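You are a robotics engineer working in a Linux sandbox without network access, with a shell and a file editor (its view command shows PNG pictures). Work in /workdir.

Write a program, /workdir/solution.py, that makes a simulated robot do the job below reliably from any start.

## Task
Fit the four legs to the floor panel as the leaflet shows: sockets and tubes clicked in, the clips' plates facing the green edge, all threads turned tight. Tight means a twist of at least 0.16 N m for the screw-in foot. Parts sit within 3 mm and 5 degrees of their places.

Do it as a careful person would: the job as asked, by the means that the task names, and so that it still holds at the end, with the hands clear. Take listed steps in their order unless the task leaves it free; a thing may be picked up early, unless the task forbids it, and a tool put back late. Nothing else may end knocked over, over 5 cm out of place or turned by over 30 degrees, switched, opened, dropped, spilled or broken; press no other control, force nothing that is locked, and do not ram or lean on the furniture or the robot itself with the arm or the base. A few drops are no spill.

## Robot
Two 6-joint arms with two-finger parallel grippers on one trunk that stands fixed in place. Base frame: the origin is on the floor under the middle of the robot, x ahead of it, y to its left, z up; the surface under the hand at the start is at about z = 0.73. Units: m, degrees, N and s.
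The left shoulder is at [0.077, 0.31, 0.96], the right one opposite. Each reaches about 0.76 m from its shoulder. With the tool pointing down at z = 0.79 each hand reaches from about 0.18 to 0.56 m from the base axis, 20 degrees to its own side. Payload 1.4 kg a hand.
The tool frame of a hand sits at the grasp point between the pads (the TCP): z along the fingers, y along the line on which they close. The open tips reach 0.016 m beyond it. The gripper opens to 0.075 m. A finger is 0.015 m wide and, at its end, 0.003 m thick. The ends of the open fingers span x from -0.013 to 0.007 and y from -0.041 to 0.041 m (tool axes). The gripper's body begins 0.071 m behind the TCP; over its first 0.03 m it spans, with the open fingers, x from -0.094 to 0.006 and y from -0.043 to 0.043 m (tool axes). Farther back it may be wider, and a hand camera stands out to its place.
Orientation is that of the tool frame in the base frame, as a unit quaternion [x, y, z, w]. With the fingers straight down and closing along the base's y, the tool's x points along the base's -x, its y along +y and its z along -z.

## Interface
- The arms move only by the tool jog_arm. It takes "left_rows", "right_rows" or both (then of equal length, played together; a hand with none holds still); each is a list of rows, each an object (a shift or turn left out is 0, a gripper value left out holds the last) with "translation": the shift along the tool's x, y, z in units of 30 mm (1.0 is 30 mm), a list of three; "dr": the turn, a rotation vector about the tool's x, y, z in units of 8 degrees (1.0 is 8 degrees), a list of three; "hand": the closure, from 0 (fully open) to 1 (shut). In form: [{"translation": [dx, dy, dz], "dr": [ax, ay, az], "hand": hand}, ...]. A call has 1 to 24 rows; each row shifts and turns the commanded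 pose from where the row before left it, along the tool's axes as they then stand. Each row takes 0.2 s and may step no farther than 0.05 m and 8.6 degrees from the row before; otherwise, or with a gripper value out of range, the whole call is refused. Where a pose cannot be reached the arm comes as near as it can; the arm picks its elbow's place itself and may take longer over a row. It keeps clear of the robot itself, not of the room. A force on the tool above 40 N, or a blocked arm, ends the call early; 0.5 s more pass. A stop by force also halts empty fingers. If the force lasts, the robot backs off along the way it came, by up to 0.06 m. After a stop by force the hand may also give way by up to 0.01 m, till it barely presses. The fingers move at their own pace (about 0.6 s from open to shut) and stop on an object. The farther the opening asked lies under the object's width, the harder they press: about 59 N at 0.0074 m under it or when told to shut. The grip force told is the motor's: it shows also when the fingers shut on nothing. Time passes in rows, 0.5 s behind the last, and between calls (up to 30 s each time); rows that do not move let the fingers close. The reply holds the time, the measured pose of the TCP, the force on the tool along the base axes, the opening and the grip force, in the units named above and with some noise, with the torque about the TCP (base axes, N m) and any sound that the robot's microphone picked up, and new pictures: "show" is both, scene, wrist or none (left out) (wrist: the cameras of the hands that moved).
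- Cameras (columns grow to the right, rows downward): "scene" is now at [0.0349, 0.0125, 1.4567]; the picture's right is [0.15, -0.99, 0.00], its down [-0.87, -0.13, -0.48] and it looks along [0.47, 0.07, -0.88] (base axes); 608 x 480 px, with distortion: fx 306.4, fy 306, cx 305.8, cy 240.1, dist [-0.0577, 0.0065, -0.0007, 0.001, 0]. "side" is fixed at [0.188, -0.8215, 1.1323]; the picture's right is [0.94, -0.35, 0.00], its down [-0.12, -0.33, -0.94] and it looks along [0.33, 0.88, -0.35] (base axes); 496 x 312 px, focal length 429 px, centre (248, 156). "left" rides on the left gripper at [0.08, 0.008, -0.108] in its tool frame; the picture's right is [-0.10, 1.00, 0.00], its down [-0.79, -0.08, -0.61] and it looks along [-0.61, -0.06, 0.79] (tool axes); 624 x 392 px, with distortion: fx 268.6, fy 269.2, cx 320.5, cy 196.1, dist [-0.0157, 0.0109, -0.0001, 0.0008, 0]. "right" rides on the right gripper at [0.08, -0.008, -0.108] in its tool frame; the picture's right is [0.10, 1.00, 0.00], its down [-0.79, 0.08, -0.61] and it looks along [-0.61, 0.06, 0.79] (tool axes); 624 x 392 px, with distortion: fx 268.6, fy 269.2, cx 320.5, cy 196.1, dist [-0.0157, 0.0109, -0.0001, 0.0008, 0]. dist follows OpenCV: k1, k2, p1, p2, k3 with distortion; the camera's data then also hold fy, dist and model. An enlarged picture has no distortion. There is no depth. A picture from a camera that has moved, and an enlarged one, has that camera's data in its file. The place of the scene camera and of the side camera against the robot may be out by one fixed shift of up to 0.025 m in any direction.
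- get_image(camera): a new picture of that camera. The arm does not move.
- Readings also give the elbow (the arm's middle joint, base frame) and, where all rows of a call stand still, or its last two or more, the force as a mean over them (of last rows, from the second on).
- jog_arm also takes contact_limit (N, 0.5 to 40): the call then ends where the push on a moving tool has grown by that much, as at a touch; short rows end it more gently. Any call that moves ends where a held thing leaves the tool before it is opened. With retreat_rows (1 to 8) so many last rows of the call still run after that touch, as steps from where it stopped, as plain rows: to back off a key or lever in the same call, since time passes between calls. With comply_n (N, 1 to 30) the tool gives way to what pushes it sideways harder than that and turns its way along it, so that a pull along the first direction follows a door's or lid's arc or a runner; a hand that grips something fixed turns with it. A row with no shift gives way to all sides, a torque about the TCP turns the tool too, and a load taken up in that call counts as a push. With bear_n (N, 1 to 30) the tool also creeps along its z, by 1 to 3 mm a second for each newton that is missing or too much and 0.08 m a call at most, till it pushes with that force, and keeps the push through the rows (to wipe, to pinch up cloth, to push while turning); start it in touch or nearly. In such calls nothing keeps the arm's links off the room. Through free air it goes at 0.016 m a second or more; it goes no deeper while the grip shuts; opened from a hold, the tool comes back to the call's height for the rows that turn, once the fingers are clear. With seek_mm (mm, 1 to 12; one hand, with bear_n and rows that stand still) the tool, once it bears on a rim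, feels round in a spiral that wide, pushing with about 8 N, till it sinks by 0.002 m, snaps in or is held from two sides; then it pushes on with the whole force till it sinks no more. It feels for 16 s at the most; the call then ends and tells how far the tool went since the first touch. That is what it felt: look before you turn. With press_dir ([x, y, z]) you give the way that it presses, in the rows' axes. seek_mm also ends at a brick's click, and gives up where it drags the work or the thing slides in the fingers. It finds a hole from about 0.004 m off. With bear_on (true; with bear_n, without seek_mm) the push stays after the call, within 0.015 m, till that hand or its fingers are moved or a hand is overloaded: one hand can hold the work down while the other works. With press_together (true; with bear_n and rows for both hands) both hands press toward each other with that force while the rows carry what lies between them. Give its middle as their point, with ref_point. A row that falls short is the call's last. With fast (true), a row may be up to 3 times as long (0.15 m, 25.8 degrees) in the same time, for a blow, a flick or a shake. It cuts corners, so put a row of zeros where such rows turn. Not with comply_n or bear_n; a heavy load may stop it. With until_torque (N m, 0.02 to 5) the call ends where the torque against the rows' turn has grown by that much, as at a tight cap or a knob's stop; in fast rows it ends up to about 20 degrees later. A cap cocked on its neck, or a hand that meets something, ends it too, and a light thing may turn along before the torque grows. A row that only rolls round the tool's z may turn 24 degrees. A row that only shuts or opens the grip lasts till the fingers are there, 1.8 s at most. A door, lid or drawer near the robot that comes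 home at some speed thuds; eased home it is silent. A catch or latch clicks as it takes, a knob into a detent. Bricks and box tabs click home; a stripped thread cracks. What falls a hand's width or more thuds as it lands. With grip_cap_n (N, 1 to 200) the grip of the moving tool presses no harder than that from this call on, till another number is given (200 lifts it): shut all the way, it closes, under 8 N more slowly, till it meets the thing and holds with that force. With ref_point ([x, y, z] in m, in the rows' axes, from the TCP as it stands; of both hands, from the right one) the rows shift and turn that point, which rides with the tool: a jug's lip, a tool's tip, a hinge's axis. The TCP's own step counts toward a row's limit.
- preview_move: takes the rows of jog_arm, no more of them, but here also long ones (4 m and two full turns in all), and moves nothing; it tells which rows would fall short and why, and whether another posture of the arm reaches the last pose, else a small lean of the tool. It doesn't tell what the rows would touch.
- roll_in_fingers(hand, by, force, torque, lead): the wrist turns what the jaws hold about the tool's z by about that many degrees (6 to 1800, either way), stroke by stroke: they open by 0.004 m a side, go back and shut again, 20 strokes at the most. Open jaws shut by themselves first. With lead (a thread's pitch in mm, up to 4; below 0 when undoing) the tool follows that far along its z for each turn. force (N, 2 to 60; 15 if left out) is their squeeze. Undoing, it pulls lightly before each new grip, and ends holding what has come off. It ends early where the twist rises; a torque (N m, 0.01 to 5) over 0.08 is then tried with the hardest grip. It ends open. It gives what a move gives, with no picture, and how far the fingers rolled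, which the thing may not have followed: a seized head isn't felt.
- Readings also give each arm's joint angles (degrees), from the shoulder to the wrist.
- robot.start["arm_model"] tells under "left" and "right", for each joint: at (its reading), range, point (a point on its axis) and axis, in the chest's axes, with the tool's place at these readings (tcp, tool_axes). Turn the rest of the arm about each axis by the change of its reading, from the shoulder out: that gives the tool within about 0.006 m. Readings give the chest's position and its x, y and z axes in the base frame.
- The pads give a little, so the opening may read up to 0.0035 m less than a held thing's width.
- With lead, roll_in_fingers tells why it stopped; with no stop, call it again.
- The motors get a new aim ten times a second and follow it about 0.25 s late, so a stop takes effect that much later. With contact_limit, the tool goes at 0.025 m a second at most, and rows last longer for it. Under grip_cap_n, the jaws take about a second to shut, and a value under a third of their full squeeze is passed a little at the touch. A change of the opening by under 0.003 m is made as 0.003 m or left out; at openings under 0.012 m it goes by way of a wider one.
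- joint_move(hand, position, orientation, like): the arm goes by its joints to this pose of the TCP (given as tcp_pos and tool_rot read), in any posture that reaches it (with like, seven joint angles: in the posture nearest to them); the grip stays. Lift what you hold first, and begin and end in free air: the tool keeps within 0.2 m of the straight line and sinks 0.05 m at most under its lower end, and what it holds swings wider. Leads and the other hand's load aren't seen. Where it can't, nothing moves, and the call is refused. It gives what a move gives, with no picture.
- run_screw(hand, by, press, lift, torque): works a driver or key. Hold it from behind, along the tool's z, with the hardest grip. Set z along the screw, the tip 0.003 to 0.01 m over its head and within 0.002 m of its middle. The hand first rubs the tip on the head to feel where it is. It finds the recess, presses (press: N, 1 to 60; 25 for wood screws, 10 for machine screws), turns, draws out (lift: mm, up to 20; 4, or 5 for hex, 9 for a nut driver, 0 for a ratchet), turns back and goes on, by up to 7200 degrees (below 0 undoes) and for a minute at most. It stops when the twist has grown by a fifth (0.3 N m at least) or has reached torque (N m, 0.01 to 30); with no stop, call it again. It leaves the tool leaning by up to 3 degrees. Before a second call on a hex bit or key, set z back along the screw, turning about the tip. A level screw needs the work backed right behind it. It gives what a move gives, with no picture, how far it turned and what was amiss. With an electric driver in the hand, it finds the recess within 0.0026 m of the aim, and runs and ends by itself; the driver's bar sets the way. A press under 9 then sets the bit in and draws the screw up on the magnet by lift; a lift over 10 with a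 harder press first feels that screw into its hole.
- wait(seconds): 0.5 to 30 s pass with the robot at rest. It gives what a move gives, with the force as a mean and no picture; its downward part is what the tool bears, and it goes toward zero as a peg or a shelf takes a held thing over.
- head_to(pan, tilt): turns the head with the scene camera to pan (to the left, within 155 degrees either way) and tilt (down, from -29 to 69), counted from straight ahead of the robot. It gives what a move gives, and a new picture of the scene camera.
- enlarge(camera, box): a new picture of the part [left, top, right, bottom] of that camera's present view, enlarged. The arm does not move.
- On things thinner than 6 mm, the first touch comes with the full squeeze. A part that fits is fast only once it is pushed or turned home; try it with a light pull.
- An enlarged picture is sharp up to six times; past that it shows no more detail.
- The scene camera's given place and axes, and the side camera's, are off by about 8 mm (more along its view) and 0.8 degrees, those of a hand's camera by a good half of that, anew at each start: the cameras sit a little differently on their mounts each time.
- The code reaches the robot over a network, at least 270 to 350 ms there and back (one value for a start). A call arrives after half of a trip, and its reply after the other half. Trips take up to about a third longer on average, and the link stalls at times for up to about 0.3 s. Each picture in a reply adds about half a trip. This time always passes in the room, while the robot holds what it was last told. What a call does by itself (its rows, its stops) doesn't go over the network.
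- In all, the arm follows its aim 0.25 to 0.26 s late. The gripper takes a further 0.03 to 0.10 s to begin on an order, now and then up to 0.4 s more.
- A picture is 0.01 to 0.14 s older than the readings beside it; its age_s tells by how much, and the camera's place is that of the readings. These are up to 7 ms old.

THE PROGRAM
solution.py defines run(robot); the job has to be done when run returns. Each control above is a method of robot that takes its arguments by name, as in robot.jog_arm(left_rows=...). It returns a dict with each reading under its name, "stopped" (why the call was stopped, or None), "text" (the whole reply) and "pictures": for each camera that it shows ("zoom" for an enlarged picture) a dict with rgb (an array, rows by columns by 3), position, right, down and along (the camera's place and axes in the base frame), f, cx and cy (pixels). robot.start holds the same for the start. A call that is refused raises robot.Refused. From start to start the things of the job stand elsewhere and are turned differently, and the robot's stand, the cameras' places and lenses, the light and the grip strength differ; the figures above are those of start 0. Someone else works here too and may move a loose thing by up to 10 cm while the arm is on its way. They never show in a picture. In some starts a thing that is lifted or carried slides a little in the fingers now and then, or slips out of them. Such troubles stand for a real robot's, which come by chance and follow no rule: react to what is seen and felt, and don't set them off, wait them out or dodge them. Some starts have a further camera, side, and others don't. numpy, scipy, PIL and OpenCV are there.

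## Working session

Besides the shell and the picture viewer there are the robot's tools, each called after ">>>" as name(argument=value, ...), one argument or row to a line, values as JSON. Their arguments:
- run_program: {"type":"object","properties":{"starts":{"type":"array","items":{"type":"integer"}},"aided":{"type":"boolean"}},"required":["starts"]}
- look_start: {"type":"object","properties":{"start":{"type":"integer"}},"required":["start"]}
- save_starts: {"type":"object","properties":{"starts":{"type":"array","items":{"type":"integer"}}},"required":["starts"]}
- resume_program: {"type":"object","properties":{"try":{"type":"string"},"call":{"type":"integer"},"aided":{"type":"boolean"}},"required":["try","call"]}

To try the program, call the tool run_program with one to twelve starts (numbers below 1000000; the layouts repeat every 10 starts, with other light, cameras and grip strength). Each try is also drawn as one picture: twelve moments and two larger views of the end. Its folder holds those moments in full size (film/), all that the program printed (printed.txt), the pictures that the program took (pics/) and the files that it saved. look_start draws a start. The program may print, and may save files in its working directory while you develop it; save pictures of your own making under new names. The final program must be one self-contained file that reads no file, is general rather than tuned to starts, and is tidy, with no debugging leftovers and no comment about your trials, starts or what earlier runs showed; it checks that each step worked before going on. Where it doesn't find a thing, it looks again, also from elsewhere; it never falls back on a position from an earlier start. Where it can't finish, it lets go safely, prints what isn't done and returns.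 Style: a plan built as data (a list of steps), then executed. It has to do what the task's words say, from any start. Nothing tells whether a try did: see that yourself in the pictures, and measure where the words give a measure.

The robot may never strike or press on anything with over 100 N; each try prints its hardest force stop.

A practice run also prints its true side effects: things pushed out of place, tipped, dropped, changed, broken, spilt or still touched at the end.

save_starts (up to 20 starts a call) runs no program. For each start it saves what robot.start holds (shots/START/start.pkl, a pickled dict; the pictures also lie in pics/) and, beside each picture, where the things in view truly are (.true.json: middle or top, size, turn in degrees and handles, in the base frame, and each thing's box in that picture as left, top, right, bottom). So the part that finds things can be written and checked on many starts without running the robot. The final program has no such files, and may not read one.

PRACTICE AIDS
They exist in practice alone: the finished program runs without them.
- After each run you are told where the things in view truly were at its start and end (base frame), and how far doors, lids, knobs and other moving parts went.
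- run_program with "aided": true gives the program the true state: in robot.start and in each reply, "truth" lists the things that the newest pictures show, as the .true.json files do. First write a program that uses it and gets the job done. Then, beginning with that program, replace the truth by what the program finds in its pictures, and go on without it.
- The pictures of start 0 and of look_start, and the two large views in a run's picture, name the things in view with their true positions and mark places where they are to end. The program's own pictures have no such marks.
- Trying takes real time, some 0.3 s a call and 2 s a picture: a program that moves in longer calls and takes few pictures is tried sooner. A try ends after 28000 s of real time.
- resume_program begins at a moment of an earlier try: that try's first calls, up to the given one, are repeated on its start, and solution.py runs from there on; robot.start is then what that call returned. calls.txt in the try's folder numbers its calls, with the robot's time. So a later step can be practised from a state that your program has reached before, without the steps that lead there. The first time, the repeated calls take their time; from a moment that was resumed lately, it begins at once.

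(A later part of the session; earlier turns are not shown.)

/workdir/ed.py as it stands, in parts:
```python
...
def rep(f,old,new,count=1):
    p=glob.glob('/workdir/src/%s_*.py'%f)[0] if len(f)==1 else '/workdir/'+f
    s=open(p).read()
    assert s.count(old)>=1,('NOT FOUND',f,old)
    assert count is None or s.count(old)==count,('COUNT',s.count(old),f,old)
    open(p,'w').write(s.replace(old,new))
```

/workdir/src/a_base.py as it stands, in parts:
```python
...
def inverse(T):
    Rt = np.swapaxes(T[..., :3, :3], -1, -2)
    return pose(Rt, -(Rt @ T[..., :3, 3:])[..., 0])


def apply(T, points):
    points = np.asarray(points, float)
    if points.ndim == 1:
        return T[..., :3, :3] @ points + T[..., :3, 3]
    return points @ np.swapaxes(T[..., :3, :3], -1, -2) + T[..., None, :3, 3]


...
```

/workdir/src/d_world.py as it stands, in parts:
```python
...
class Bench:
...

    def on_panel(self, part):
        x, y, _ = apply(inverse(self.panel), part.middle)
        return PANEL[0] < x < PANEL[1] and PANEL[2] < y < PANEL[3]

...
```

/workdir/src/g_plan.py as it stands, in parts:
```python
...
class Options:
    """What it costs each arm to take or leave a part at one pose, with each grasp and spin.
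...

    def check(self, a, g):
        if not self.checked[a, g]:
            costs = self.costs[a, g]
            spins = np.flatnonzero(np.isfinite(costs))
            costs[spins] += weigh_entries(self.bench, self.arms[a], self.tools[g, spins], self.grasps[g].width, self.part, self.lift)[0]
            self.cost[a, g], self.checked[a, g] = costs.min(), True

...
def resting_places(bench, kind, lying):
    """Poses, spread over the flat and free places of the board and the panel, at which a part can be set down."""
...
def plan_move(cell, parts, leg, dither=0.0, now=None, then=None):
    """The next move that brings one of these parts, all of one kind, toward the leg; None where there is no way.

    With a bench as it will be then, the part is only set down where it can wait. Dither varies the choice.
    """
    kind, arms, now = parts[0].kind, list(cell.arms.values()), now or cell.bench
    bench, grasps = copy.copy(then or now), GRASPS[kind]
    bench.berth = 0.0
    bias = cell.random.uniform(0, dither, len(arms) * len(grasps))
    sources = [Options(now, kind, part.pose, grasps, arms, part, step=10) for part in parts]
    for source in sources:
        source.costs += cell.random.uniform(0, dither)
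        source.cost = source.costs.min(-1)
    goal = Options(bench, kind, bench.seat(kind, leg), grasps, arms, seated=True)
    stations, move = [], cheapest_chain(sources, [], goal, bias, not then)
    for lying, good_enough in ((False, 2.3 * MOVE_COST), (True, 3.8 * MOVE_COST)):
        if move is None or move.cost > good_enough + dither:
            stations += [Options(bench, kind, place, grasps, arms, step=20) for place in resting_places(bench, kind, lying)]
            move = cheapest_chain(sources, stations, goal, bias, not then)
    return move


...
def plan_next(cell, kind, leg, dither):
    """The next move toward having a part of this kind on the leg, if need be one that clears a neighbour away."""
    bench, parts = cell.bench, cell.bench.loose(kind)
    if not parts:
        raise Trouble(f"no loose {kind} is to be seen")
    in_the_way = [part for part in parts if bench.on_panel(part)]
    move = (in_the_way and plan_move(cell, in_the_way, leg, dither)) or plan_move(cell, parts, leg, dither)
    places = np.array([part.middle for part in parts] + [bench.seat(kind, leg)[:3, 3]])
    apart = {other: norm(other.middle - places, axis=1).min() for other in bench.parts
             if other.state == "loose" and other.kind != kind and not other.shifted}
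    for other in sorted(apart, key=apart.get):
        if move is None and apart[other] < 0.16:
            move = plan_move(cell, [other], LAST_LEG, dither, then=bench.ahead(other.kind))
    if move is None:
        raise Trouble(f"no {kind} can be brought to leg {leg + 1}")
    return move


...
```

```bash
cd /workdir && cat src/e_arm.py src/a_base.py
```

```text
# --------------------------------------------------------------------------------------
# One arm: where it truly is, and how to move it
# --------------------------------------------------------------------------------------

STIFFNESS = np.array([80, 80, 80, 10, 10, 10.0])    # N m / rad
USUAL_LAG = np.array([[0.35, 1.4, 0.7, 0.7, 0.55, 0.55], [0.35, 1.05, 0.7, 0.6, 0.55, 0.55]]) * DEG     # back, forth
ROW_SHIFT, ROW_TURN = 0.048, 8.3 * DEG


class Trouble(Exception):
    """A step went wrong; what is known of the bench may be out of date."""


class Blocked(Trouble):
    """An arm has given up pushing."""


class Hemmed(Trouble):
    """An arm may not aim any farther beyond the work, and so cannot push harder."""


class Calibration:
    """The true poses of the tool and its camera for given joint readings, learnt from the camera's fixes.

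    The unknowns are the pose of the robot's base, an offset for each joint and the camera's mount.
    """
    PRIOR = np.concatenate([[0.015] * 3, np.array([0.5, 0.5, 1, 0.7, 1, 1, 3, 3, 3]) * DEG, [0.005] * 3, [0.45 * DEG] * 3])
    PLAY = spread(0.8 * MM, 0.2)                    # what the model leaves unexplained

    def __init__(self, side, base, mount):
        self.side, self.base, self.mount = side, base, mount
        self.x = np.zeros(18)
        self.covariance = np.diag(self.PRIOR ** 2)
        self.fixes = []
        self.mount_fix = None
        self.local = np.eye(4)

    def _tool(self, q, x):
        return nudged(self.base, x[:6]) @ forward(self.side, q + x[6:12])

    def _camera(self, q, x):
        return self._tool(q, x) @ nudged(self.mount, x[12:])

    def tool(self, q):
        return self.local @ self._tool(q, self.x)

    def camera(self, q):
        return self.local @ self._camera(q, self.x)

    def lens(self):
        """The camera's pose in the tool's frame."""
        return nudged(self.mount, self.x[12:])

    def joints(self, T):
        q, room = solve_joints(self.side, inverse(self.local @ nudged(self.base, self.x[:6])) @ T)
        q = q - self.x[6:12]
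        return q, np.minimum(room, np.minimum(q - JOINT_LOW, JOINT_HIGH - q).min(-1))

    def skeleton(self, q):
        points, _, T = chain(self.side, q + self.x[6:12])
        base = self.local @ nudged(self.base, self.x[:6])
        return apply(base, points), base @ T

    def doubt(self, q, pivot):
        """Covariance of the camera's pose, as a shift of the pivot and a turn about it."""
        camera = self._camera(q, self.x)
        J = np.stack([mismatch(camera, self._camera(q, self.x + 1e-5 * e), pivot) for e in np.eye(18)], 1) / 1e-5
        return J @ self.covariance @ J.T + self.PLAY

    def learn_mount(self, lens, covariance):
        self.mount_fix = (lens, np.linalg.cholesky(np.linalg.inv(covariance)).T)
        self._solve()

    def learn(self, q, camera, pivot, covariance):
        self.fixes = self.fixes[:6] + self.fixes[6:][-24:]
        self.fixes.append((q, camera, pivot, np.linalg.cholesky(np.linalg.inv(covariance + 3 * self.PLAY)).T))
        self._solve()
        rest = mismatch(self._camera(q, self.x), camera, pivot)
        self.local = turned_about(np.eye(4), pivot, 3 * self.PLAY @ np.linalg.solve(3 * self.PLAY + covariance, rest))

    def _solve(self):
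        fixes = [np.array(column) for column in zip(*self.fixes)]

        def errors(x):
            out = [x / self.PRIOR]
            if self.mount_fix:
                lens, weight = self.mount_fix
                out.append(weight @ mismatch(nudged(self.mount, x[12:]), lens, np.zeros(3)))
            if fixes:
                q, cameras, pivots, weights = fixes
                e = (weights @ mismatch(self._camera(q, x), cameras, pivots)[..., None])[..., 0]
                out.append((e * trust[:, None]).ravel())
            return np.concatenate(out)

        trust = np.ones(len(self.fixes))
        for _ in range(3):
            now = errors(self.x)
            J = np.stack([errors(self.x + 1e-6 * e) - now for e in np.eye(18)], 1) / 1e-6
            self.covariance = np.linalg.inv(J.T @ J)
            self.x = self.x - self.covariance @ J.T @ now
            if len(trust) > 3:
                trust = 1 / np.hypot(1, norm(errors(self.x)[-6 * len(trust):].reshape(-1, 6), axis=1) / trust / 4)


class Arm:
    """Moves one arm. The joints are soft and stick, so each aim leads the wanted angle by the friction's lag."""

    def __init__(self, robot, side, base):
        self.robot, self.side = robot, side
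        self.reply = self.q = self.width = self.picture = None
        self._read(robot.start)
        mount = inverse(forward(side, self.q)) @ stated_camera(robot.start["pictures"][side])
        self.model = Calibration(side, base, mount)
        self.aim, self.goal = self.q.copy(), self.q.copy()
        self.drag = np.zeros(6)                     # the way each joint last moved
        self.lag = USUAL_LAG.copy()
        self.load = np.zeros(6)                     # joint torques that press on the work
        self.opening = OPEN
        self.held, self.grip = None, None           # the part in the fingers and its pose in the tool's frame
        self.clicked = False                        # whether a part has been heard to snap in
        self.adrift = np.inf                        # calls since the aim was exactly the robot's commanded pose

    def _read(self, reply):
        j, m = np.radians(reply[f"{self.side}_joint angles"]), MIRROR[self.side]
        q = np.array([m * j[0], j[1], j[3], j[4], m * (j[5] - np.pi / 2), m * j[6]])
        miss = reply[f"{self.side}_tcp_pos"] - forward(self.side, q)[:3, 3]
        q[:3] += np.linalg.lstsq(jacobian(self.side, q)[:3, :3], miss, rcond=0.02)[0]
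        self.reply, self.q, self.width = reply, q, reply[f"{self.side}_width"]
        self.picture = reply.get("pictures", {}).get(self.side)

    @property
    def tool(self):
        return self.model.tool(self.q)

    @property
    def wanted(self):
        return self.model.tool(self.goal)

    def balls(self, q, width=None, loaded=True):
        """Centres and radii of the balls that make up the arm, its hand and what it holds."""
        joints, T = self.model.skeleton(q)
        hand = hand_balls(self.width if width is None else width)
        if self.held and loaded:
            part = PART_BALLS[self.held.kind]
            hand = np.concatenate([hand, np.column_stack([apply(self.grip, part[:, :3]), part[:, 3]])])
        links, radii = link_balls(joints)
        return np.concatenate([apply(T, hand[:, :3]), links], -2), np.concatenate([hand[:, 3], radii])

    def jump(self, q):
        """Goes to joint angles q by the robot's own planner; this also makes the commanded pose known again."""
        T = forward(self.side, q)
        self._read(self.robot.joint_move(hand=self.side, position=T[:3, 3].tolist(),
                                         orientation=Rotation.from_matrix(T[:3, :3]).as_quat().tolist()))
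        self._rest_at(q, adrift=0)

    def _rest_at(self, q, adrift):
        self.aim, self.goal = q.copy(), q.copy()
        self.drag, self.load, self.adrift = np.zeros(6), np.zeros(6), adrift

    def _rows(self, aims, openings):
        rows, last = [], self.aim
        for aim, opening in zip(aims, openings):
            for count in itertools.count(1):
                between_aims = np.linspace(last, aim, count + 1)
                poses = forward(self.side, between_aims)
                steps = between(poses[:-1], poses[1:])
                if norm(steps[:, :3], axis=1).max() < ROW_SHIFT and norm(steps[:, 3:], axis=1).max() < ROW_TURN:
                    break
            rows += [(a, {"translation": (s[:3] / 0.03).tolist(), "dr": (s[3:] / (8 * DEG)).tolist(),
                          "hand": float(np.clip(1 - opening / OPEN, 0, 1))}) for a, s in zip(between_aims[1:], steps)]
            last = aim
        return rows

    def send(self, aims, openings=None, show=False, **options):
        """Plays joint aims as rows. Raises Trouble, with the arm at rest, where the robot ends the call early."""
        rows = self._rows(aims, [self.opening] * len(aims) if openings is None else openings)
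        calls = np.array_split(np.arange(len(rows)), -(-len(rows) // 24))
        for call in calls:
            extra = {"show": "wrist"} if show and call is calls[-1] else {}
            reply = self.robot.jog_arm(**{f"{self.side}_rows": [rows[i][1] for i in call]}, **extra, **options)
            self._read(reply)
            self.adrift += 1
            way = [self.aim] + [rows[i][0] for i in call]
            self.aim, self.opening = way[-1], OPEN * (1 - rows[call[-1]][1]["hand"])
            self.clicked |= any(word in str(reply.get("heard")) for word in ("snap", "click"))
            short = [str(value) for key, value in reply.items() if "out of reach" in key]
            lack = short and re.search(r"row (\d+).*short by ([\d.]+) m", short[0])
            if lack and self.load.any() and not reply["stopped"]:
                a, b = way[int(lack[1]) - 1:int(lack[1]) + 1]
                length = norm(between(forward(self.side, a), forward(self.side, b))[:3])
                self.aim, self.adrift = b + (a - b) * min(float(lack[2]) / max(length, MM), 1), np.inf
                raise Hemmed(f"the {self.side} arm stopped: {short[0]}")
            if reply["stopped"] or short:
                self._rest_at(self.q, adrift=np.inf)
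                why = reply["stopped"] or short[0]
                raise (Blocked if "blocked" in why else Trouble)(f"the {self.side} arm stopped: {why}")

    def _weight(self, q):
        """The shoulder's friction grows with the reach."""
        reach = 0.264 * np.sin(q[1]) + 0.252 * np.sin(q[1] + q[2] - 14 * DEG)
        return np.array([1, np.clip(reach / 0.4, 0.4, 1.5), 1, 1, 1, 1])

    def _lead(self, q):
        back, forth = self.lag * self._weight(q)
        return (forth - back) / 2 + (forth + back) / 2 * self.drag

    def aims_for(self, path, loads=None):
        """Joint aims that take the arm along a path of joint angles, with the given joint torques on the work."""
        aims = []
        for i, q in enumerate(path):
            self.drag = np.clip(self.drag + (q - self.goal) / (0.04 * DEG), -1, 1)
            self.goal = np.array(q)
            self.load = self.load if loads is None else loads[i]
            aims.append(q + self._lead(q) + self.load / STIFFNESS)
        return aims

    def follow(self, path, rest=2, **options):
        aims = self.aims_for(path)
        self.send(aims + aims[-1:] * rest, **options)

    def _learn_lag(self, before):
        """After a slow move in free air: the lag of each joint that was driven is what it still trails by."""
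        for j in np.flatnonzero(abs(self.drag) == 1):
            way = int(self.drag[j] > 0)
            trail = (self.aim[j] - self.q[j]) * self.drag[j] / self._weight(self.q)[j]
            moved = (self.q[j] - before[j]) * self.drag[j] > 0.12 * DEG
            if moved or trail > self.lag[way, j]:
                self.lag[way, j] += 0.4 * np.clip(trail - self.lag[way, j], -0.6 * DEG, 0.6 * DEG)
        self.lag = np.clip(self.lag, 0.4 * USUAL_LAG, 2 * USUAL_LAG)

    def nudge(self, step):
        """Moves the joints by a small step from where they are; those with none are left slack."""
        before = self.q
        self.goal, self.drag = self.q + step, np.sign(step)
        self.follow([self.goal])
        self._learn_lag(before)

    def line_to(self, T, step=0.012, partly=False):
        """Joint angles along the straight way from the wanted pose to pose T, or partly: as far as it can be gone."""
        start = self.wanted
        way = between(start, T)
        count = int(max(norm(way[:3]), norm(way[3:]) * 0.15) / step) + 1
        q, room = self.model.joints(np.array([nudged(start, way * (i + 1) / count) for i in range(count)]))
        if partly:
            return np.concatenate([[self.goal], q[:np.append(room > 0, False).argmin()]])
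        if room.min() < 0:
            raise Trouble(f"the {self.side} arm cannot reach that far")
        return q

    def glide(self, T, step=0.012, partly=False, **options):
        self.follow(self.line_to(T, step, partly), **options)

    def rise(self, height, **options):
        """Goes straight up, as far as it can."""
        self.glide(shift(0, 0, height) @ self.wanted, partly=True, **options)

    def draw_back(self, distance, **options):
        """Draws the hand back along its fingers, as far as it can."""
        self.glide(self.wanted @ shift(0, 0, -distance), 0.008, partly=True, **options)

    def point_jacobian(self, q, point):
        """How a point in the tool's frame moves in the board's frame with each joint (3, 6)."""
        return (apply(self.model.tool(q + 1e-5 * np.eye(6)), point) - apply(self.model.tool(q), point)).T / 1e-5

    def settle(self, T, point=PAD, within=1.5 * MM, above=0.0, tries=2):
        """Brings a point in the tool's frame to its place at pose T, in free air.

        With above, it stops that much short, so that the shoulder alone will lower it there. The big joints slip
        too far at a time, so the last of the error is taken up by the wrist. Returns the error that is left.
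        """
        q, room = self.model.joints(T)
        if room < 0:
            raise Trouble(f"the {self.side} arm cannot reach that far")
        J = self.point_jacobian(q, point)
        level = (np.eye(3) - np.outer(J[:, 1] / J[2, 1], EZ))[:2] if above else np.eye(3)[:2]
        q[1] += above / J[2, 1]
        for attempt in range(tries + 1):
            step = q - self.q
            miss, sunk, turned = level @ J @ step, J[2] @ step, norm(between(self.tool, self.model.tool(q))[3:])
            if attempt == tries or (norm(miss) < within and abs(sunk) < max(2.5 * MM, within) and turned < 1.3 * DEG):
                break
            if abs(sunk) < 2 * MM and abs(step[1:3]).max() < 1.2 * DEG and turned < 1.0 * DEG:
                step[1:3] = 0
            step *= abs(step) > np.array([0.3, 0.2, 0.3, 0, 0, 0.7]) * DEG
            step[3:5] += np.linalg.lstsq(level @ J[:, 3:5], miss - level @ J @ step, rcond=0.1)[0].clip(-DEG, DEG)
            step[3:5] *= abs(step[3:5]) * norm(J[:, 3:5], axis=0) > 0.5 * within
            self.nudge(step)
        return norm(miss)

    def lower(self, point, z):
        """Lowers a point in the tool's frame to height z by the shoulder alone, so that no other joint slips."""
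        step = np.eye(6)[1] * (z - apply(self.tool, point)[2]) / self.point_jacobian(self.q, point)[2, 1]
        self.goal, self.drag = self.q.copy(), np.zeros(6)
        self.follow(self.q + np.linspace(0.25, 1, 4)[:, None] * step)

    def bearing(self, point):
        """The joint torques with which a point in the tool's frame presses down by one newton."""
        return -self.point_jacobian(self.goal, point)[2]

    def bear(self, T, point, force):
        """Goes straight to pose T while the push at the point grows to the force."""
        path = self.line_to(T, 0.006)
        aims = self.aims_for(path, np.linspace(self.load, self.bearing(point) * force, len(path) + 1)[1:])
        self.send(aims + aims[-1:] * 2)

    def push(self, point, forces):
        """Presses down at the point with one force after the other, a row each."""
        self.send(self.aims_for([self.goal] * len(forces), np.outer(forces, self.bearing(point))))

    def twist(self):
        """The clockwise torque on what the fingers hold, from how far the joints trail; side loads are weighed out."""
        J = jacobian(self.side, self.q)
        loads = np.diag([3, 3, 3.9, 0.25, 0.25, 10]) ** 2
        friction = np.diag([0.25, 1, 0.7, 0.05, 0.05, 0.03]) ** 2
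        return -np.linalg.solve(J.T @ loads @ J + friction, J.T @ loads[:, 5]) @ (STIFFNESS * (self.goal - self.q))

    def relax(self):
        """Takes all load off the joints, so that nothing springs when the fingers open."""
        for _ in range(2 if self.load.any() else 1):
            self.load = np.zeros(6)
            self.nudge(np.zeros(6))

    def grasp(self, opening, force=200):
        """Moves the fingers, with the arm at rest."""
        self.send([self.aim] * 3, [opening] * 3, grip_cap_n=force)


import contextlib
import copy
import itertools
import re
from dataclasses import dataclass

import cv2
import numpy as np
from scipy import ndimage
from scipy.spatial.transform import Rotation

# --------------------------------------------------------------------------------------
# Poses (4 x 4 matrices; metres and radians)
# --------------------------------------------------------------------------------------

DEG = np.pi / 180
MM = 1e-3
EX, EY, EZ = np.eye(3)
norm = np.linalg.norm


def unit(v):
    v = np.asarray(v, float)
    return v / np.maximum(norm(v, axis=-1, keepdims=True), 1e-12)


def rot(vector):
    return Rotation.from_rotvec(vector).as_matrix()


def rotvec(matrix):
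    return Rotation.from_matrix(matrix).as_rotvec()


def pose(R=np.eye(3), p=np.zeros(3)):
    R, p = np.asarray(R, float), np.asarray(p, float)
    T = np.zeros(np.broadcast_shapes(R.shape[:-2], p.shape[:-1]) + (4, 4))
    T[..., :3, :3], T[..., :3, 3], T[..., 3, 3] = R, p, 1
    return T


def shift(x=0.0, y=0.0, z=0.0):
    return pose(p=(x, y, z))


def inverse(T):
    Rt = np.swapaxes(T[..., :3, :3], -1, -2)
    return pose(Rt, -(Rt @ T[..., :3, 3:])[..., 0])


def apply(T, points):
    points = np.asarray(points, float)
    if points.ndim == 1:
        return T[..., :3, :3] @ points + T[..., :3, 3]
    return points @ np.swapaxes(T[..., :3, :3], -1, -2) + T[..., None, :3, 3]


def nudged(T, step):
    """T after a small shift and turn (six numbers) in its own axes."""
    return T @ pose(rot(step[3:]), step[:3])


def between(A, B):
    """The shift and turn, in A's axes, that lead from pose A to pose B."""
    D = inverse(A) @ B
    return np.concatenate([D[..., :3, 3], rotvec(D[..., :3, :3])], -1)


def angle(u, v):
    return np.arccos(np.clip(np.sum(unit(u) * unit(v), -1), -1, 1))


def swing(u, v):
    """The shortest rotation that turns direction u into direction v."""
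    axis = np.cross(u, v)
    if norm(axis) < 1e-9:
        axis = np.cross(u, EX if abs(unit(u)[0]) < 0.9 else EY)
    return rot(unit(axis) * angle(u, v))


def wrap(a):
    return (a + np.pi) % (2 * np.pi) - np.pi


def heading(azimuth):
    return np.stack([np.cos(azimuth), np.sin(azimuth), np.zeros(np.shape(azimuth))], -1)


# --------------------------------------------------------------------------------------
# Arm kinematics
# --------------------------------------------------------------------------------------

SIDES = ("left", "right")
MIRROR = {"left": -1.0, "right": 1.0}
ARM_BASE = {"left": np.array([0.06, 0.3, 0.96]), "right": np.array([0.06, -0.3, 0.96])}
LINKS = np.array([[0.02, 0, 0], [0, 0, 0.264], [-0.06, 0, 0.245],
                  [0, 0, 0.075], [0, 0, 0], [0.044, 0, 0.1653]])
JOINT_AXES = np.array([EZ, EY, EY, EY, EX, EZ])
JOINT_LOW = np.array([-140, -88, 14, -88, -88, -118]) * DEG
JOINT_HIGH = np.array([140, 118, 175, 88, 88, 118]) * DEG


def chain(side, q):
    """Joint points, joint axes and the tool pose for joint angles q (..., 6)."""
    q = np.asarray(q, float)
    R = np.broadcast_to(np.eye(3), q.shape[:-1] + (3, 3))
    p = np.broadcast_to(ARM_BASE[side], q.shape[:-1] + (3,))
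    points, axes = [], []
    for i, axis in enumerate(JOINT_AXES):
        points.append(p)
        axes.append(R @ axis)
        c, s = np.cos(q[..., i, None, None]), np.sin(q[..., i, None, None])
        R = R @ (c * np.eye(3) + s * np.cross(np.eye(3), axis) + (1 - c) * np.outer(axis, axis))
        p = p + R @ LINKS[i]
    return np.stack(points, -2), np.stack(axes, -2), pose(R, p)


def forward(side, q):
    return chain(side, q)[2]


def jacobian(side, q):
    """Base-frame shift of the TCP and turn of the tool for each joint (..., 6, 6)."""
    points, axes, T = chain(side, q)
    return np.swapaxes(np.concatenate([np.cross(axes, T[..., None, :3, 3] - points), axes], -1), -1, -2)


def solve_joints(side, T):
    """Joint angles for tool poses T, and the room left to a joint's end or the arm's full stretch (< 0: none)."""
    R = T[..., :3, :3]
    wrist = T[..., :3, 3] - R @ LINKS[5] - ARM_BASE[side]
    q1 = np.arctan2(wrist[..., 1], wrist[..., 0])
    out, across = heading(q1), heading(q1 + np.pi / 2)
    q5 = -np.arcsin(np.clip(np.sum(R[..., 2] * across, -1), -1, 1))
    pitch = np.pi - np.arctan2(np.sum(R[..., 2] * out, -1), -R[..., 2, 2])
    q6 = np.arctan2(np.sum(R[..., 0] * across, -1), np.sum(R[..., 1] * across, -1))
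    r = np.hypot(wrist[..., 0], wrist[..., 1]) - LINKS[0, 0] - LINKS[3, 2] * np.sin(pitch)
    h = wrist[..., 2] - LINKS[3, 2] * np.cos(pitch)
    upper, fore = norm(LINKS[1]), norm(LINKS[2])
    bend = np.arccos(np.clip((r * r + h * h - upper ** 2 - fore ** 2) / (2 * upper * fore), -1, 1))
    q2 = np.arctan2(r, h) - np.arctan2(fore * np.sin(bend), upper + fore * np.cos(bend))
    q3 = bend + np.arctan2(-LINKS[2, 0], LINKS[2, 2])
    q = np.stack([q1, q2, q3, pitch - q2 - q3, q5, q6], -1)
    room = np.minimum(q - JOINT_LOW, JOINT_HIGH - q).min(-1)
    return q, np.minimum(room, (upper + fore - np.hypot(r, h)) / fore)


def tool_axes(azimuth, lean):
    """Tool axes with level jaws, the fingers leaning from straight down toward the azimuth."""
    return rot(EZ * azimuth) @ rot(EY * (np.pi - lean))
```

```bash
cd /workdir && cat pl.py && cat exp/dbg.py && cat ed.py
```

```text
from dev import *
import time,types
t0=time.time(); src('a','b','c','d','e','g'); print('load %.1f'%(time.time()-t0),{k:len(v) for k,v in GRASPS.items()})
LAY=pickle.load(open('data/layouts.pkl','rb'))
def fake(s,parts=None):
    base=shift(-PANELS[s][0]+.001,-PANELS[s][1],0); arms={}
    for side in SIDES:
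        a=Arm.__new__(Arm); a.side=side; a.model=Calibration(side,base,np.eye(4)); a.held=None; a.width=OPEN; arms[side]=a
    b=Bench(base); b.parts=[Part(k,T) for k,T in (parts or LAY[s])]
    return types.SimpleNamespace(arms=arms,bench=b,random=np.random.default_rng(0))
def simulate(c,verbose=True):
    ok=True; total=0
    for kind,legs in(('socket',(0,1,2,3)),('tube',(0,1,2,3)),('clip',(2,3)),('foot',(0,1,2,3))):
        out=[]
        if kind=='tube':
            for i in range(4):
                t=time.time(); m=plan_making_room(c)
                if not m: break
                out.append('ROOM %s %s->%s [%.0fs]'%(m.part.kind,(m.part.middle*1e3).round(),(m.place[:3,3]*1e3).round(),time.time()-t)); m.part.pose=m.place; total+=1
        for leg in legs:
            txt=''
            for i in range(5):
                t=time.time()
                try: m=plan_next(c,kind,leg,0.)
                except Trouble as e: txt+=' FAIL %s'%[(p.middle*1e3).round() for p in c.bench.loose(kind)]; ok=False; break
                total+=1; dt=time.time()-t
                txt+=('%.0f:'%m.cost if i==0 else '>')+('' if m.part.kind==kind else '('+m.part.kind+')')+'%s%d/%d'%(m.arm.side[0].upper(),round(apply(m.grasp.tool,PAD)[2]*1e3),round(m.grasp.lean/DEG))+('[%.0fs]'%dt if dt>2 else '')
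                if m.place is None:
                    m.part.pose,m.part.state,m.part.leg=c.bench.seat(kind,leg),'fitted',leg
                    if kind=='foot':
                        try: a,g,h,l=plan_strokes(c,m.part,0); txt+=' ~%s%d:%d'%(a.side[0].upper(),round(g.lean/DEG),round((h-l)/DEG))
                        except Trouble: txt+=' NOSTROKE'; ok=False
                    break
                m.part.pose=m.place; txt+='@t%d'%round(angle(m.place[:3,2],EZ)/DEG)
            out.append(txt)
        if verbose: print('   ',kind[0],' | '.join(out))
    return ok,total
if __name__=='__main__':
    for s in map(int,sys.argv[1]):
        t=time.time(); print(s,simulate(fake(s)),'%.0fs'%(time.time()-t))
PANELS={0:(.476,.11),1:(.476,-.04),2:(.526,.06),3:(.476,.11),4:(.426,.06),5:(.426,.01),6:(.476,.11),7:(.476,-.09),8:(.476,.01),9:(.426,.11)}
ORIGIN=np.array([PANELS[START%10][0]-.001,PANELS[START%10][1],0])
KINDS={'leg socket':'socket','leg tube':'tube','plinth clip':'clip','screw-in foot':'foot'}
G=globals(); REC=None; LOG=None; LAST={}; RESUME=None; STOP_AFTER=None; MOST_TROUBLES=99; CELL=None
def six(d): return '(%s|%s)'%(' '.join('%.1f'%x for x in d[:3]*1e3),' '.join('%.1f'%x for x in d[3:]/DEG))
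def mm(p): return '('+' '.join('%.1f'%(x*1e3) for x in p)+')'
def dg(p): return '('+' '.join('%.1f'%(x/DEG) for x in p)+')'
def log(*a): print('%4d %4.0f'%(REC.n,REC.t),*a,file=LOG,flush=True)
def overlay(view,shape,T,im=None):
    if im is None:
        im=(255*np.minimum(view.rgb/255.,1)**.6).astype(np.uint8); im[view.hidden>0]=im[view.hidden>0]*[1,.8,1]
    P,t,K=shape.edges(apply(inverse(T),view.eye)); uv=view.project(apply(T,P)); ok=view.shows(uv)
    for (u,v),k in zip(uv[ok],K[ok]): cv2.circle(im,(int(u*8),int(v*8)),6,[(255,0,0),(0,255,0),(255,255,0),(255,0,255)][k],-1,cv2.LINE_AA,3)
    return im
def dump(name,im): os.makedirs('dbg',exist_ok=True); cv2.imwrite('dbg/%04d_%s.jpg'%(REC.n,name),im[...,::-1],[cv2.IMWRITE_JPEG_QUALITY,88])
def vs_truth(kind,T):
    t=[t for t in REC.truth or [] if KINDS.get(t['name'])==kind]
    if not t: return ''
    m=apply(T,SHAPES[kind].middle); t=min(t,key=lambda t:norm(np.array(t['centre'])-ORIGIN-m))
    return 'ERR%s tilt %.1f/%s'%(mm(m-t['centre']+ORIGIN),angle(T[:3,2],EZ)/DEG,t.get('tilt'))+(' yaw %.1f/%s'%(np.arctan2(T[1,0],T[0,0])/DEG,t['yaw']+90) if kind=='clip' else '')
def hook(owner,name):
    def deco(f):
        old=G[name] if owner is None else getattr(owner,name)
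        def new(*a,**k): return f(old,*a,**k)
        G.__setitem__(name,new) if owner is None else setattr(owner,name,new)
    return deco
@hook(None,'fit')
def _(old,shape,view,*a,**k):
    r=old(shape,view,*a,**k); LAST.setdefault('fits',[]).append((view,r)); LAST['fits']=LAST['fits'][-60:]; return r
@hook(None,'locate_camera')
def _(old,view,*a,**k):
    r=old(view,*a,**k); LAST['loc']=(view,r); LAST['nloc']=LAST.get('nloc',0)+1; return r
@hook(Cell,'fix')
def _(old,c,arm,leg=None):
    LAST['nloc']=0; c.wrist_view(arm); before=arm.model.camera(arm.q); ok=old(c,arm,leg); v,(panel,cov,e1,e2)=LAST['loc']
    log('    fix',arm.side[0],'OK' if ok else 'FAILED','x%d'%LAST['nloc'],'%.2f/%d %.2f/%d'%(e1.support,len(e1.hit),e2.support,len(e2.hit)),'surprise',six(mismatch(before,v.camera,arm.tool[:3,3])),'sd',mm(np.sqrt(np.diag(cov)[:3])),'panel',mm(panel[:2,3]),'%.1f'%(np.arctan2(panel[1,0],panel[0,0])/DEG))
    if not ok or LAST['nloc']>1: dump('fix',overlay(v,PANEL_EDGES,panel,overlay(v,FIXTURE_EDGES,np.eye(4))))
    return ok
@hook(Cell,'fix_mount')
def _(old,c,arm):
    ok=old(c,arm); log('    mount',ok,'%.2f'%max(r.edges.support for v,r in LAST['fits'][-3:]),six(arm.model.x[12:])); return ok
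def shares(e): return 'sup %.2f/%d o%.2f c%.2f'%(e.support,len(e.hit),e.share(OUTLINE),e.share(CREASE,STRIPE))
@hook(Cell,'sight')
def _(old,c,arm,part):
    LAST['fits']=[]; local=arm.model.local; before=part.pose; ok=old(c,arm,part)
    if not LAST['fits']: log('    sight COVERED'); return ok
    v,r=next(((v,r) for v,r in LAST['fits'] if r.pose is part.pose),LAST['fits'][0])
    log('    sight',part.kind,ok,'x%d'%len(LAST['fits']),shares(r.edges),'slide %.1f'%(1e3*norm((arm.model.local@inverse(local))[:3,3])),'moved',six(mismatch(before,part.pose,part.middle)),vs_truth(part.kind,part.pose))
    REC.note('sight',kind=part.kind,before=before,pose=part.pose,camera=v.camera,hidden=np.packbits(v.hidden))
    dump('sight',overlay(v,part.shape,r.pose if part.pose is before else part.pose)); return ok
@hook(Cell,'look_in_hand')
def _(old,c,arm):
    LAST['fits']=[]; before=arm.grip; part=arm.held
    try: return old(c,arm)
    finally:
        if LAST['fits']:
            v,r=next(((v,r) for v,r in LAST['fits'] if r.pose is arm.grip),LAST['fits'][0])
            log('    hand',part.kind,'x%d'%len(LAST['fits']),shares(r.edges),'moved',six(mismatch(before,arm.grip,PAD)),'sd',six(np.sqrt(np.diag(r.covariance))),'w',arm.width,vs_truth(part.kind,arm.tool@arm.grip))
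            REC.note('hand',kind=part.kind,before=before,pose=arm.grip,camera=v.camera,hidden=np.packbits(v.hidden)); dump('hand',overlay(v,part.shape,r.pose))
@hook(Arm,'settle')
def _(old,arm,*a,**k):
    n=REC.n; e=old(arm,*a,**k)
    if 'above' in k or e>2*MM: log('    settle %.1f in %d'%(e*1e3,REC.n-n),'q3 %.0f'%(arm.q[2]/DEG))
    return e
@hook(Arm,'bear')
def _(old,arm,T,point,force):
    old(arm,T,point,force); log('    bear %.0f'%force,'off',mm(apply(arm.tool,point)-apply(T,point)),'turn %.1f'%(norm(between(T,arm.tool)[3:])/DEG),'F',arm.reply[arm.side+'_wrist_force'],arm.reply.get('heard',''))
@hook(Arm,'push')
def _(old,arm,point,forces):
    old(arm,point,forces)
    if arm.reply.get('heard'): log('    push %.0f'%max(forces),arm.reply.get('heard',''))
    LAST['push']=max(LAST.get('push',0),max(forces))
@hook(None,'press_home')
def _(old,arm):
    LAST['push']=0
    try: old(arm)
    finally: log('  pressed',arm.held.kind,'to %.0f'%LAST['push'],'clicked',arm.clicked,'firmest %.0f'%firmest_push(arm.side,arm.q))
@hook(Arm,'grasp')
def _(old,arm,opening,force=200):
    off=between(arm.wanted,arm.tool); old(arm,opening,force)
    if opening==0 and force==200: log('    shut w',arm.width,'off',six(off))
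@hook(Arm,'send')
def _(old,arm,*a,**k):
    old(arm,*a,**k)
    if arm.reply.get('heard') and 'snap' not in str(arm.reply['heard']): log('    HEARD',arm.reply['heard'])
@hook(Arm,'twist')
def _(old,arm):
    t=old(arm); LAST['screw'].append('%d:%d'%(arm.held.turned/DEG,t*100)); return t
@hook(None,'screw_in')
def _(old,*a,**k):
    LAST['screw']=[]
    try: old(*a,**k)
    finally: log('  twists',' '.join(LAST.pop('screw')))
@hook(None,'plan_strokes')
def _(old,*a):
    r=old(*a); log('  strokes',r[0].side,'lean %d'%round(r[1].lean/DEG),'%d'%round((r[2]-r[3])/DEG)); return r
@hook(None,'take')
def _(old,c,arm,part,grasp):
    log('  take',part.kind,mm(part.middle),'t%d'%round(angle(part.pose[:3,2],EZ)/DEG),arm.side,'h%d lean %d'%(round(apply(grasp.tool,PAD)[2]*1e3),round(grasp.lean/DEG)))
    ok=old(c,arm,part,grasp)
    if not ok: log('  REPLAN')
    return ok
@hook(None,'carry_out')
def _(old,c,m,leg):
    log('  move cost %.0f'%m.cost,'to leg' if m.place is None else 'to '+mm(m.place[:3,3])+' t%d'%round(angle(m.place[:3,2],EZ)/DEG)); return old(c,m,leg)
@hook(Cell,'head_view')
def _(old,c,pan,tilt):
    try: v=old(c,pan,tilt); LAST['head']=v.copy(); return v
    finally:
        v,(panel,cov,e1,e2)=LAST['loc']; log('    head',pan,tilt,'%.2f/%d %.2f/%d'%(e1.support,len(e1.hit),e2.support,len(e2.hit)),'panel',mm(panel[:2,3]),'%.1f'%(np.arctan2(panel[1,0],panel[0,0])/DEG))
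@hook(Finder,'seated')
def _(old,f,kind,seat):
    g=old(f,kind,seat); log('    seated',kind,mm(seat[:2,3]),'%.2f'%g.score,six(mismatch(seat,g.pose,seat[:3,3]))); return g
@hook(Finder,'search')
def _(old,f,*a):
    gs=old(f,*a); log('    found',' '.join('%s%.2f'%(g.kind[0],g.score) for g in gs)); return gs
@hook(Cell,'search')
def _(old,c,view,*a):
    v=view.copy(); old(c,view,*a); im=overlay(v,PANEL_EDGES,c.bench.panel)
    for p in c.bench.parts: im=overlay(v,p.shape,p.pose,im)
    dump('search',cv2.resize(im,None,fx=min(1,1500/im.shape[1]),fy=min(1,1500/im.shape[1]),interpolation=cv2.INTER_AREA)); log('    missing',{k:c.bench.missing(k) for k in SEATS if c.bench.missing(k)})
@hook(None,'recover')
def _(old,c):
    e=sys.exc_info()[1]
    if e is not None: LAST['troubles']=LAST.get('troubles',0)+1; log('TROUBLE',repr(e),' < '.join(f.name for f in traceback.extract_tb(e.__traceback__)[::-1] if f.name not in('_','new')))
    old(c)
@hook(None,'clear_hand')
def _(old,c,arm):
    try: old(c,arm)
    except Exception as e: log('TROUBLE in clear_hand',repr(e)); raise
class Enough(BaseException): pass
def plain(c):
    parts=c.bench.parts
    return {'n':REC.n,'parts':[dict(vars(p)) for p in parts],'bench':dict(vars(c.bench),parts=None),'head':c.head_frame,'random':c.random,
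      'arms':{s:(dict(vars(a),robot=None,model=None,picture=None,reply=dict(a.reply,pictures={}),held=parts.index(a.held) if a.held in parts else None),dict(vars(a.model))) for s,a in c.arms.items()}}
def restore(run,n):
    d=pickle.load(open('/workdir/runs/%s/ck/%d.pkl'%(run,n),'rb')); REC.n=n
    c=Cell.__new__(Cell); c.robot=REC; c.arms={}; parts=[Part(**p) for p in d['parts']]; c.head_frame=d['head']; c.random=d['random']
    for s,(a,m) in d['arms'].items():
        A=Arm.__new__(Arm); A.adrift=99; A.__dict__.update(a); A.robot=REC; A.model=Calibration.__new__(Calibration); A.model.__dict__.update(m); A.held=None if a['held'] is None else parts[a['held']]; c.arms[s]=A
    c.bench=Bench.__new__(Bench); c.bench.__dict__.update(d['bench']); c.bench.parts=parts
    return c
@hook(None,'make_plan')
def _(old):
    plan=old()
    def wrapped(i,step,action):
        def f(c,*a,**k):
            if STOP_AFTER is not None and i>STOP_AFTER or LAST.get('troubles',0)>=MOST_TROUBLES: raise Enough()
            if c.bench and i: os.makedirs('ck',exist_ok=True); pickle.dump(plain(c),open('ck/%d.pkl'%REC.n,'wb'))
            log('STEP',i,step.text,'cpu %.0f'%time.process_time(),'rss %d'%(resource.getrusage(0).ru_maxrss/1e3)); action(c,*a,**k)
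        return f
    for i,step in enumerate(plan): step.action=wrapped(i,step,step.action)
    if RESUME: plan[0].passed=True; plan[5].passed=CELL.bench.on_leg('tube',0) is not None
    return plan
_run=run
def run(robot):
    global REC,LOG,CELL,Cell
    REC=Rec(robot); LOG=open('log.txt','w')
    if RESUME:
        CELL=restore(*RESUME); Real=Cell; Cell=lambda robot:CELL
    try: _run(REC)
    except Enough: pass
    except Exception: log('CRASH',traceback.format_exc()); raise
    finally:
        log('END cpu %.0f'%time.process_time()); print('calls',REC.n,'time %.0f'%REC.t,'cpu %.0f'%time.process_time())
import glob
def rep(f,old,new,count=1):
    p=glob.glob('/workdir/src/%s_*.py'%f)[0] if len(f)==1 else '/workdir/'+f
    s=open(p).read()
    assert s.count(old)>=1,('NOT FOUND',f,old)
    assert count is None or s.count(old)==count,('COUNT',s.count(old),f,old)
    open(p,'w').write(s.replace(old,new))
```

```bash
cd /workdir && export OMP_NUM_THREADS=1 OPENBLAS_NUM_THREADS=1 && python - <<'E'
from ed import rep
rep('g','''            stations += [Options(bench, kind, place, grasps, arms, step=20) for place in resting_places(bench, kind, lying)]
''','''            for place in resting_places(bench, kind, lying):
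                stations.append(Options(bench, kind, place, grasps, arms, step=20))
                stations[-1].add(4.0 if then and bench.on_panel(place[:3, 3]) else 0.0)
''')
rep('g','''        source.costs += cell.random.uniform(0, dither)
        source.cost = source.costs.min(-1)
''','''        source.add(cell.random.uniform(0, dither))
''')
rep('g','''    def check(self, a, g):''','''    def add(self, cost):
        self.costs += cost
        self.cost += cost

    def check(self, a, g):''')
rep('d','''    def on_panel(self, part):
        x, y, _ = apply(inverse(self.panel), part.middle)''','''    def on_panel(self, point):
        x, y, _ = apply(inverse(self.panel), point)''')
rep('g','if bench.on_panel(part)]','if bench.on_panel(part.middle)]')
rep('g','''             if other.state == "loose" and other.kind != kind and not other.shifted}
    for other in sorted(apart, key=apart.get):''','''             if other.state == "loose" and other.kind != kind}
    for other in sorted(apart, key=lambda other: (other.shifted, apart[other])):''')
E
grep -n "on_panel" src/*.py; (python pl.py 01234 > /tmp/p1.txt 2>&1 &) ; python pl.py 56789 > /tmp/p2.txt 2>&1; sleep 20; cat /tmp/p1.txt /tmp/p2.txt
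```

```text
src/d_world.py:137:    def on_panel(self, point):
src/g_plan.py:239:                stations[-1].add(4.0 if then and bench.on_panel(place[:3, 3]) else 0.0)
src/g_plan.py:261:    in_the_way = [part for part in parts if bench.on_panel(part.middle)]
load 0.6 {'socket': 80, 'tube': 258, 'foot': 162, 'clip': 156}
    s 12:L20/30 | 11:L20/15 | 11:L20/15 | 10:L20/-5
    t 15:R48/35 | 23:L77/-60 | 18:R48/55 | 22:R62/70
    c 13:L17/32 | 24:L17/22@t0>L17/32
    f 13:L9/35 ~L40:80 | 14:L14/20 ~L25:120 | 11:R9/25 ~L5:120 | 15:R9/45 ~L0:120
0 (True, 15) 2s
    s 12:R20/20 | 12:L20/25 | 12:L20/30 | 10:L20/0
    t 23:R77/70 | 28:R62/70 | 23:R48/-60 | 38:R20/110@t90>L77/-60
    c 14:L17/32 | 25:L15/10@t0>L17/32
    f 12:R9/25 ~R35:120 | 15:R9/45 ~L35:90 | 10:R9/0 ~R0:120 | 11:R9/20 ~L0:120
1 (True, 16) 4s
    s 18:R20/35 | 12:L20/30 | 11:L20/20 | 10:L20/0
    t 21:R77/70 | 19:L85/45 | 21:R62/70 | 38:R48/100@t90>R48/50
    c 18:L17/46 | 30:L17/46@t0>L17/32
    f 14:R9/45 ~R45:60 | 13:L9/35 ~L40:90 | 11:R9/15 ~R10:120 | 17:L14/20 ~L0:120
2 (True, 16) 4s
    s 12:L20/30 | 11:L20/15 | 10:L20/5 | 10:L20/-5
    t 20:R62/60 | 20:L62/60 | 25:R62/-60 | 27:R34/-55@t0>L77/30
    c 15:L17/40 | 23:L15/0@t0>L17/32
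    f 13:L9/35 ~L40:80 | 14:L9/40 ~L25:120 | 11:R9/15 ~L5:120 | 15:R9/45 ~L0:120
3 (True, 16) 3s
    s 12:L20/30 | 10:L20/10 | 10:L20/5 | 11:L20/-15
    t ROOM tube [179. -85. 755.]->[-70. 233. 769.] [4s] | 11:R77/25 | 15:L77/45 | 24:R48/-60 | 29:R77/-60
    c 13:L17/32 | 16:L17/32
    f 11:R9/25 ~R30:120 | 11:L9/15 ~L10:120 | 10:R9/0 ~R0:120 | 30:R-16/-140@t93>R9/55 ~L0:120
4 (True, 16) 8s
load 0.6 {'socket': 80, 'tube': 258, 'foot': 162, 'clip': 156}
    s 14:L20/35 | 10:L20/15 | 11:L20/15 | 10:L20/0
    t 22:R77/70 | 34:R62/-70@t0>R48/35 | 33:R77/90@t90>R62/60 | 33:R20/100@t90>L48/-60
    c 13:L17/32 | 16:L17/-22
    f 11:R9/20 ~R20:120 | 14:R9/45 ~L15:115 | 10:R9/0 ~R0:120 | 17:R9/-60 ~L0:120
5 (True, 17) 6s
    s 12:L20/30 | 11:L20/15 | 10:L20/5 | 13:L20/35
    t ROOM clip [187.  78. 748.]->[-65. 305. 753.] [1s] | 20:R48/60 | 27:R77/-70@t0>L77/25 | 25:R48/-60 | 37:R34/120@t90>L77/60
    c 13:L17/32 | 25:L17/22@t0>L17/32
    f 14:R9/40 ~L40:80 | 19:R9/70 ~L25:120 | 18:R14/-10 ~L5:120 | 29:R-16/-130@t93>R9/50 ~L0:120
6 (True, 19) 8s
    s 12:R20/30 | 12:L20/30 | 15:L20/35 | 10:L20/5
    t 11:R77/20 | 20:R77/50 | 32:R77/90@t90>R62/60 | 31:R20/120@t90>L77/55
    c 16:L17/46 | 30:L17/40@t0>L17/32
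    f 11:R9/25 ~R25:115 | 13:R9/40 ~L40:80 | 10:R9/0 ~R0:120 | 12:R9/25 ~L5:120
7 (True, 17) 3s
    s 12:R20/30 | 11:L20/25 | 11:L20/20 | 13:L20/35
    t 23:L77/70 | 19:L48/60 | 22:R77/-60 | 26:R85/70
    c 13:L17/32 | 26:L17/32@t0>L17/32
    f 12:R9/30 ~R35:105 | 16:R9/50 ~L35:110 | 11:R9/10 ~R0:120 | 29:R-16/-130@t93>R9/50 ~L0:120
8 (True, 16) 4s
    s 11:L20/25 | 10:L20/10 | 11:L20/-5 | 11:L20/20
    t 22:R77/70 | 25:R62/70 | 30:R34/70@t0>R77/5 | 27:L62/-100@t90>L77/45
    c 13:L17/32 | 24:L15/0@t0>L17/32
    f 12:R9/30 ~L35:110 | 12:L9/30 ~L10:120 | 10:R9/5 ~L0:120 | 14:R9/40 ~L0:120
9 (True, 17) 4s
```

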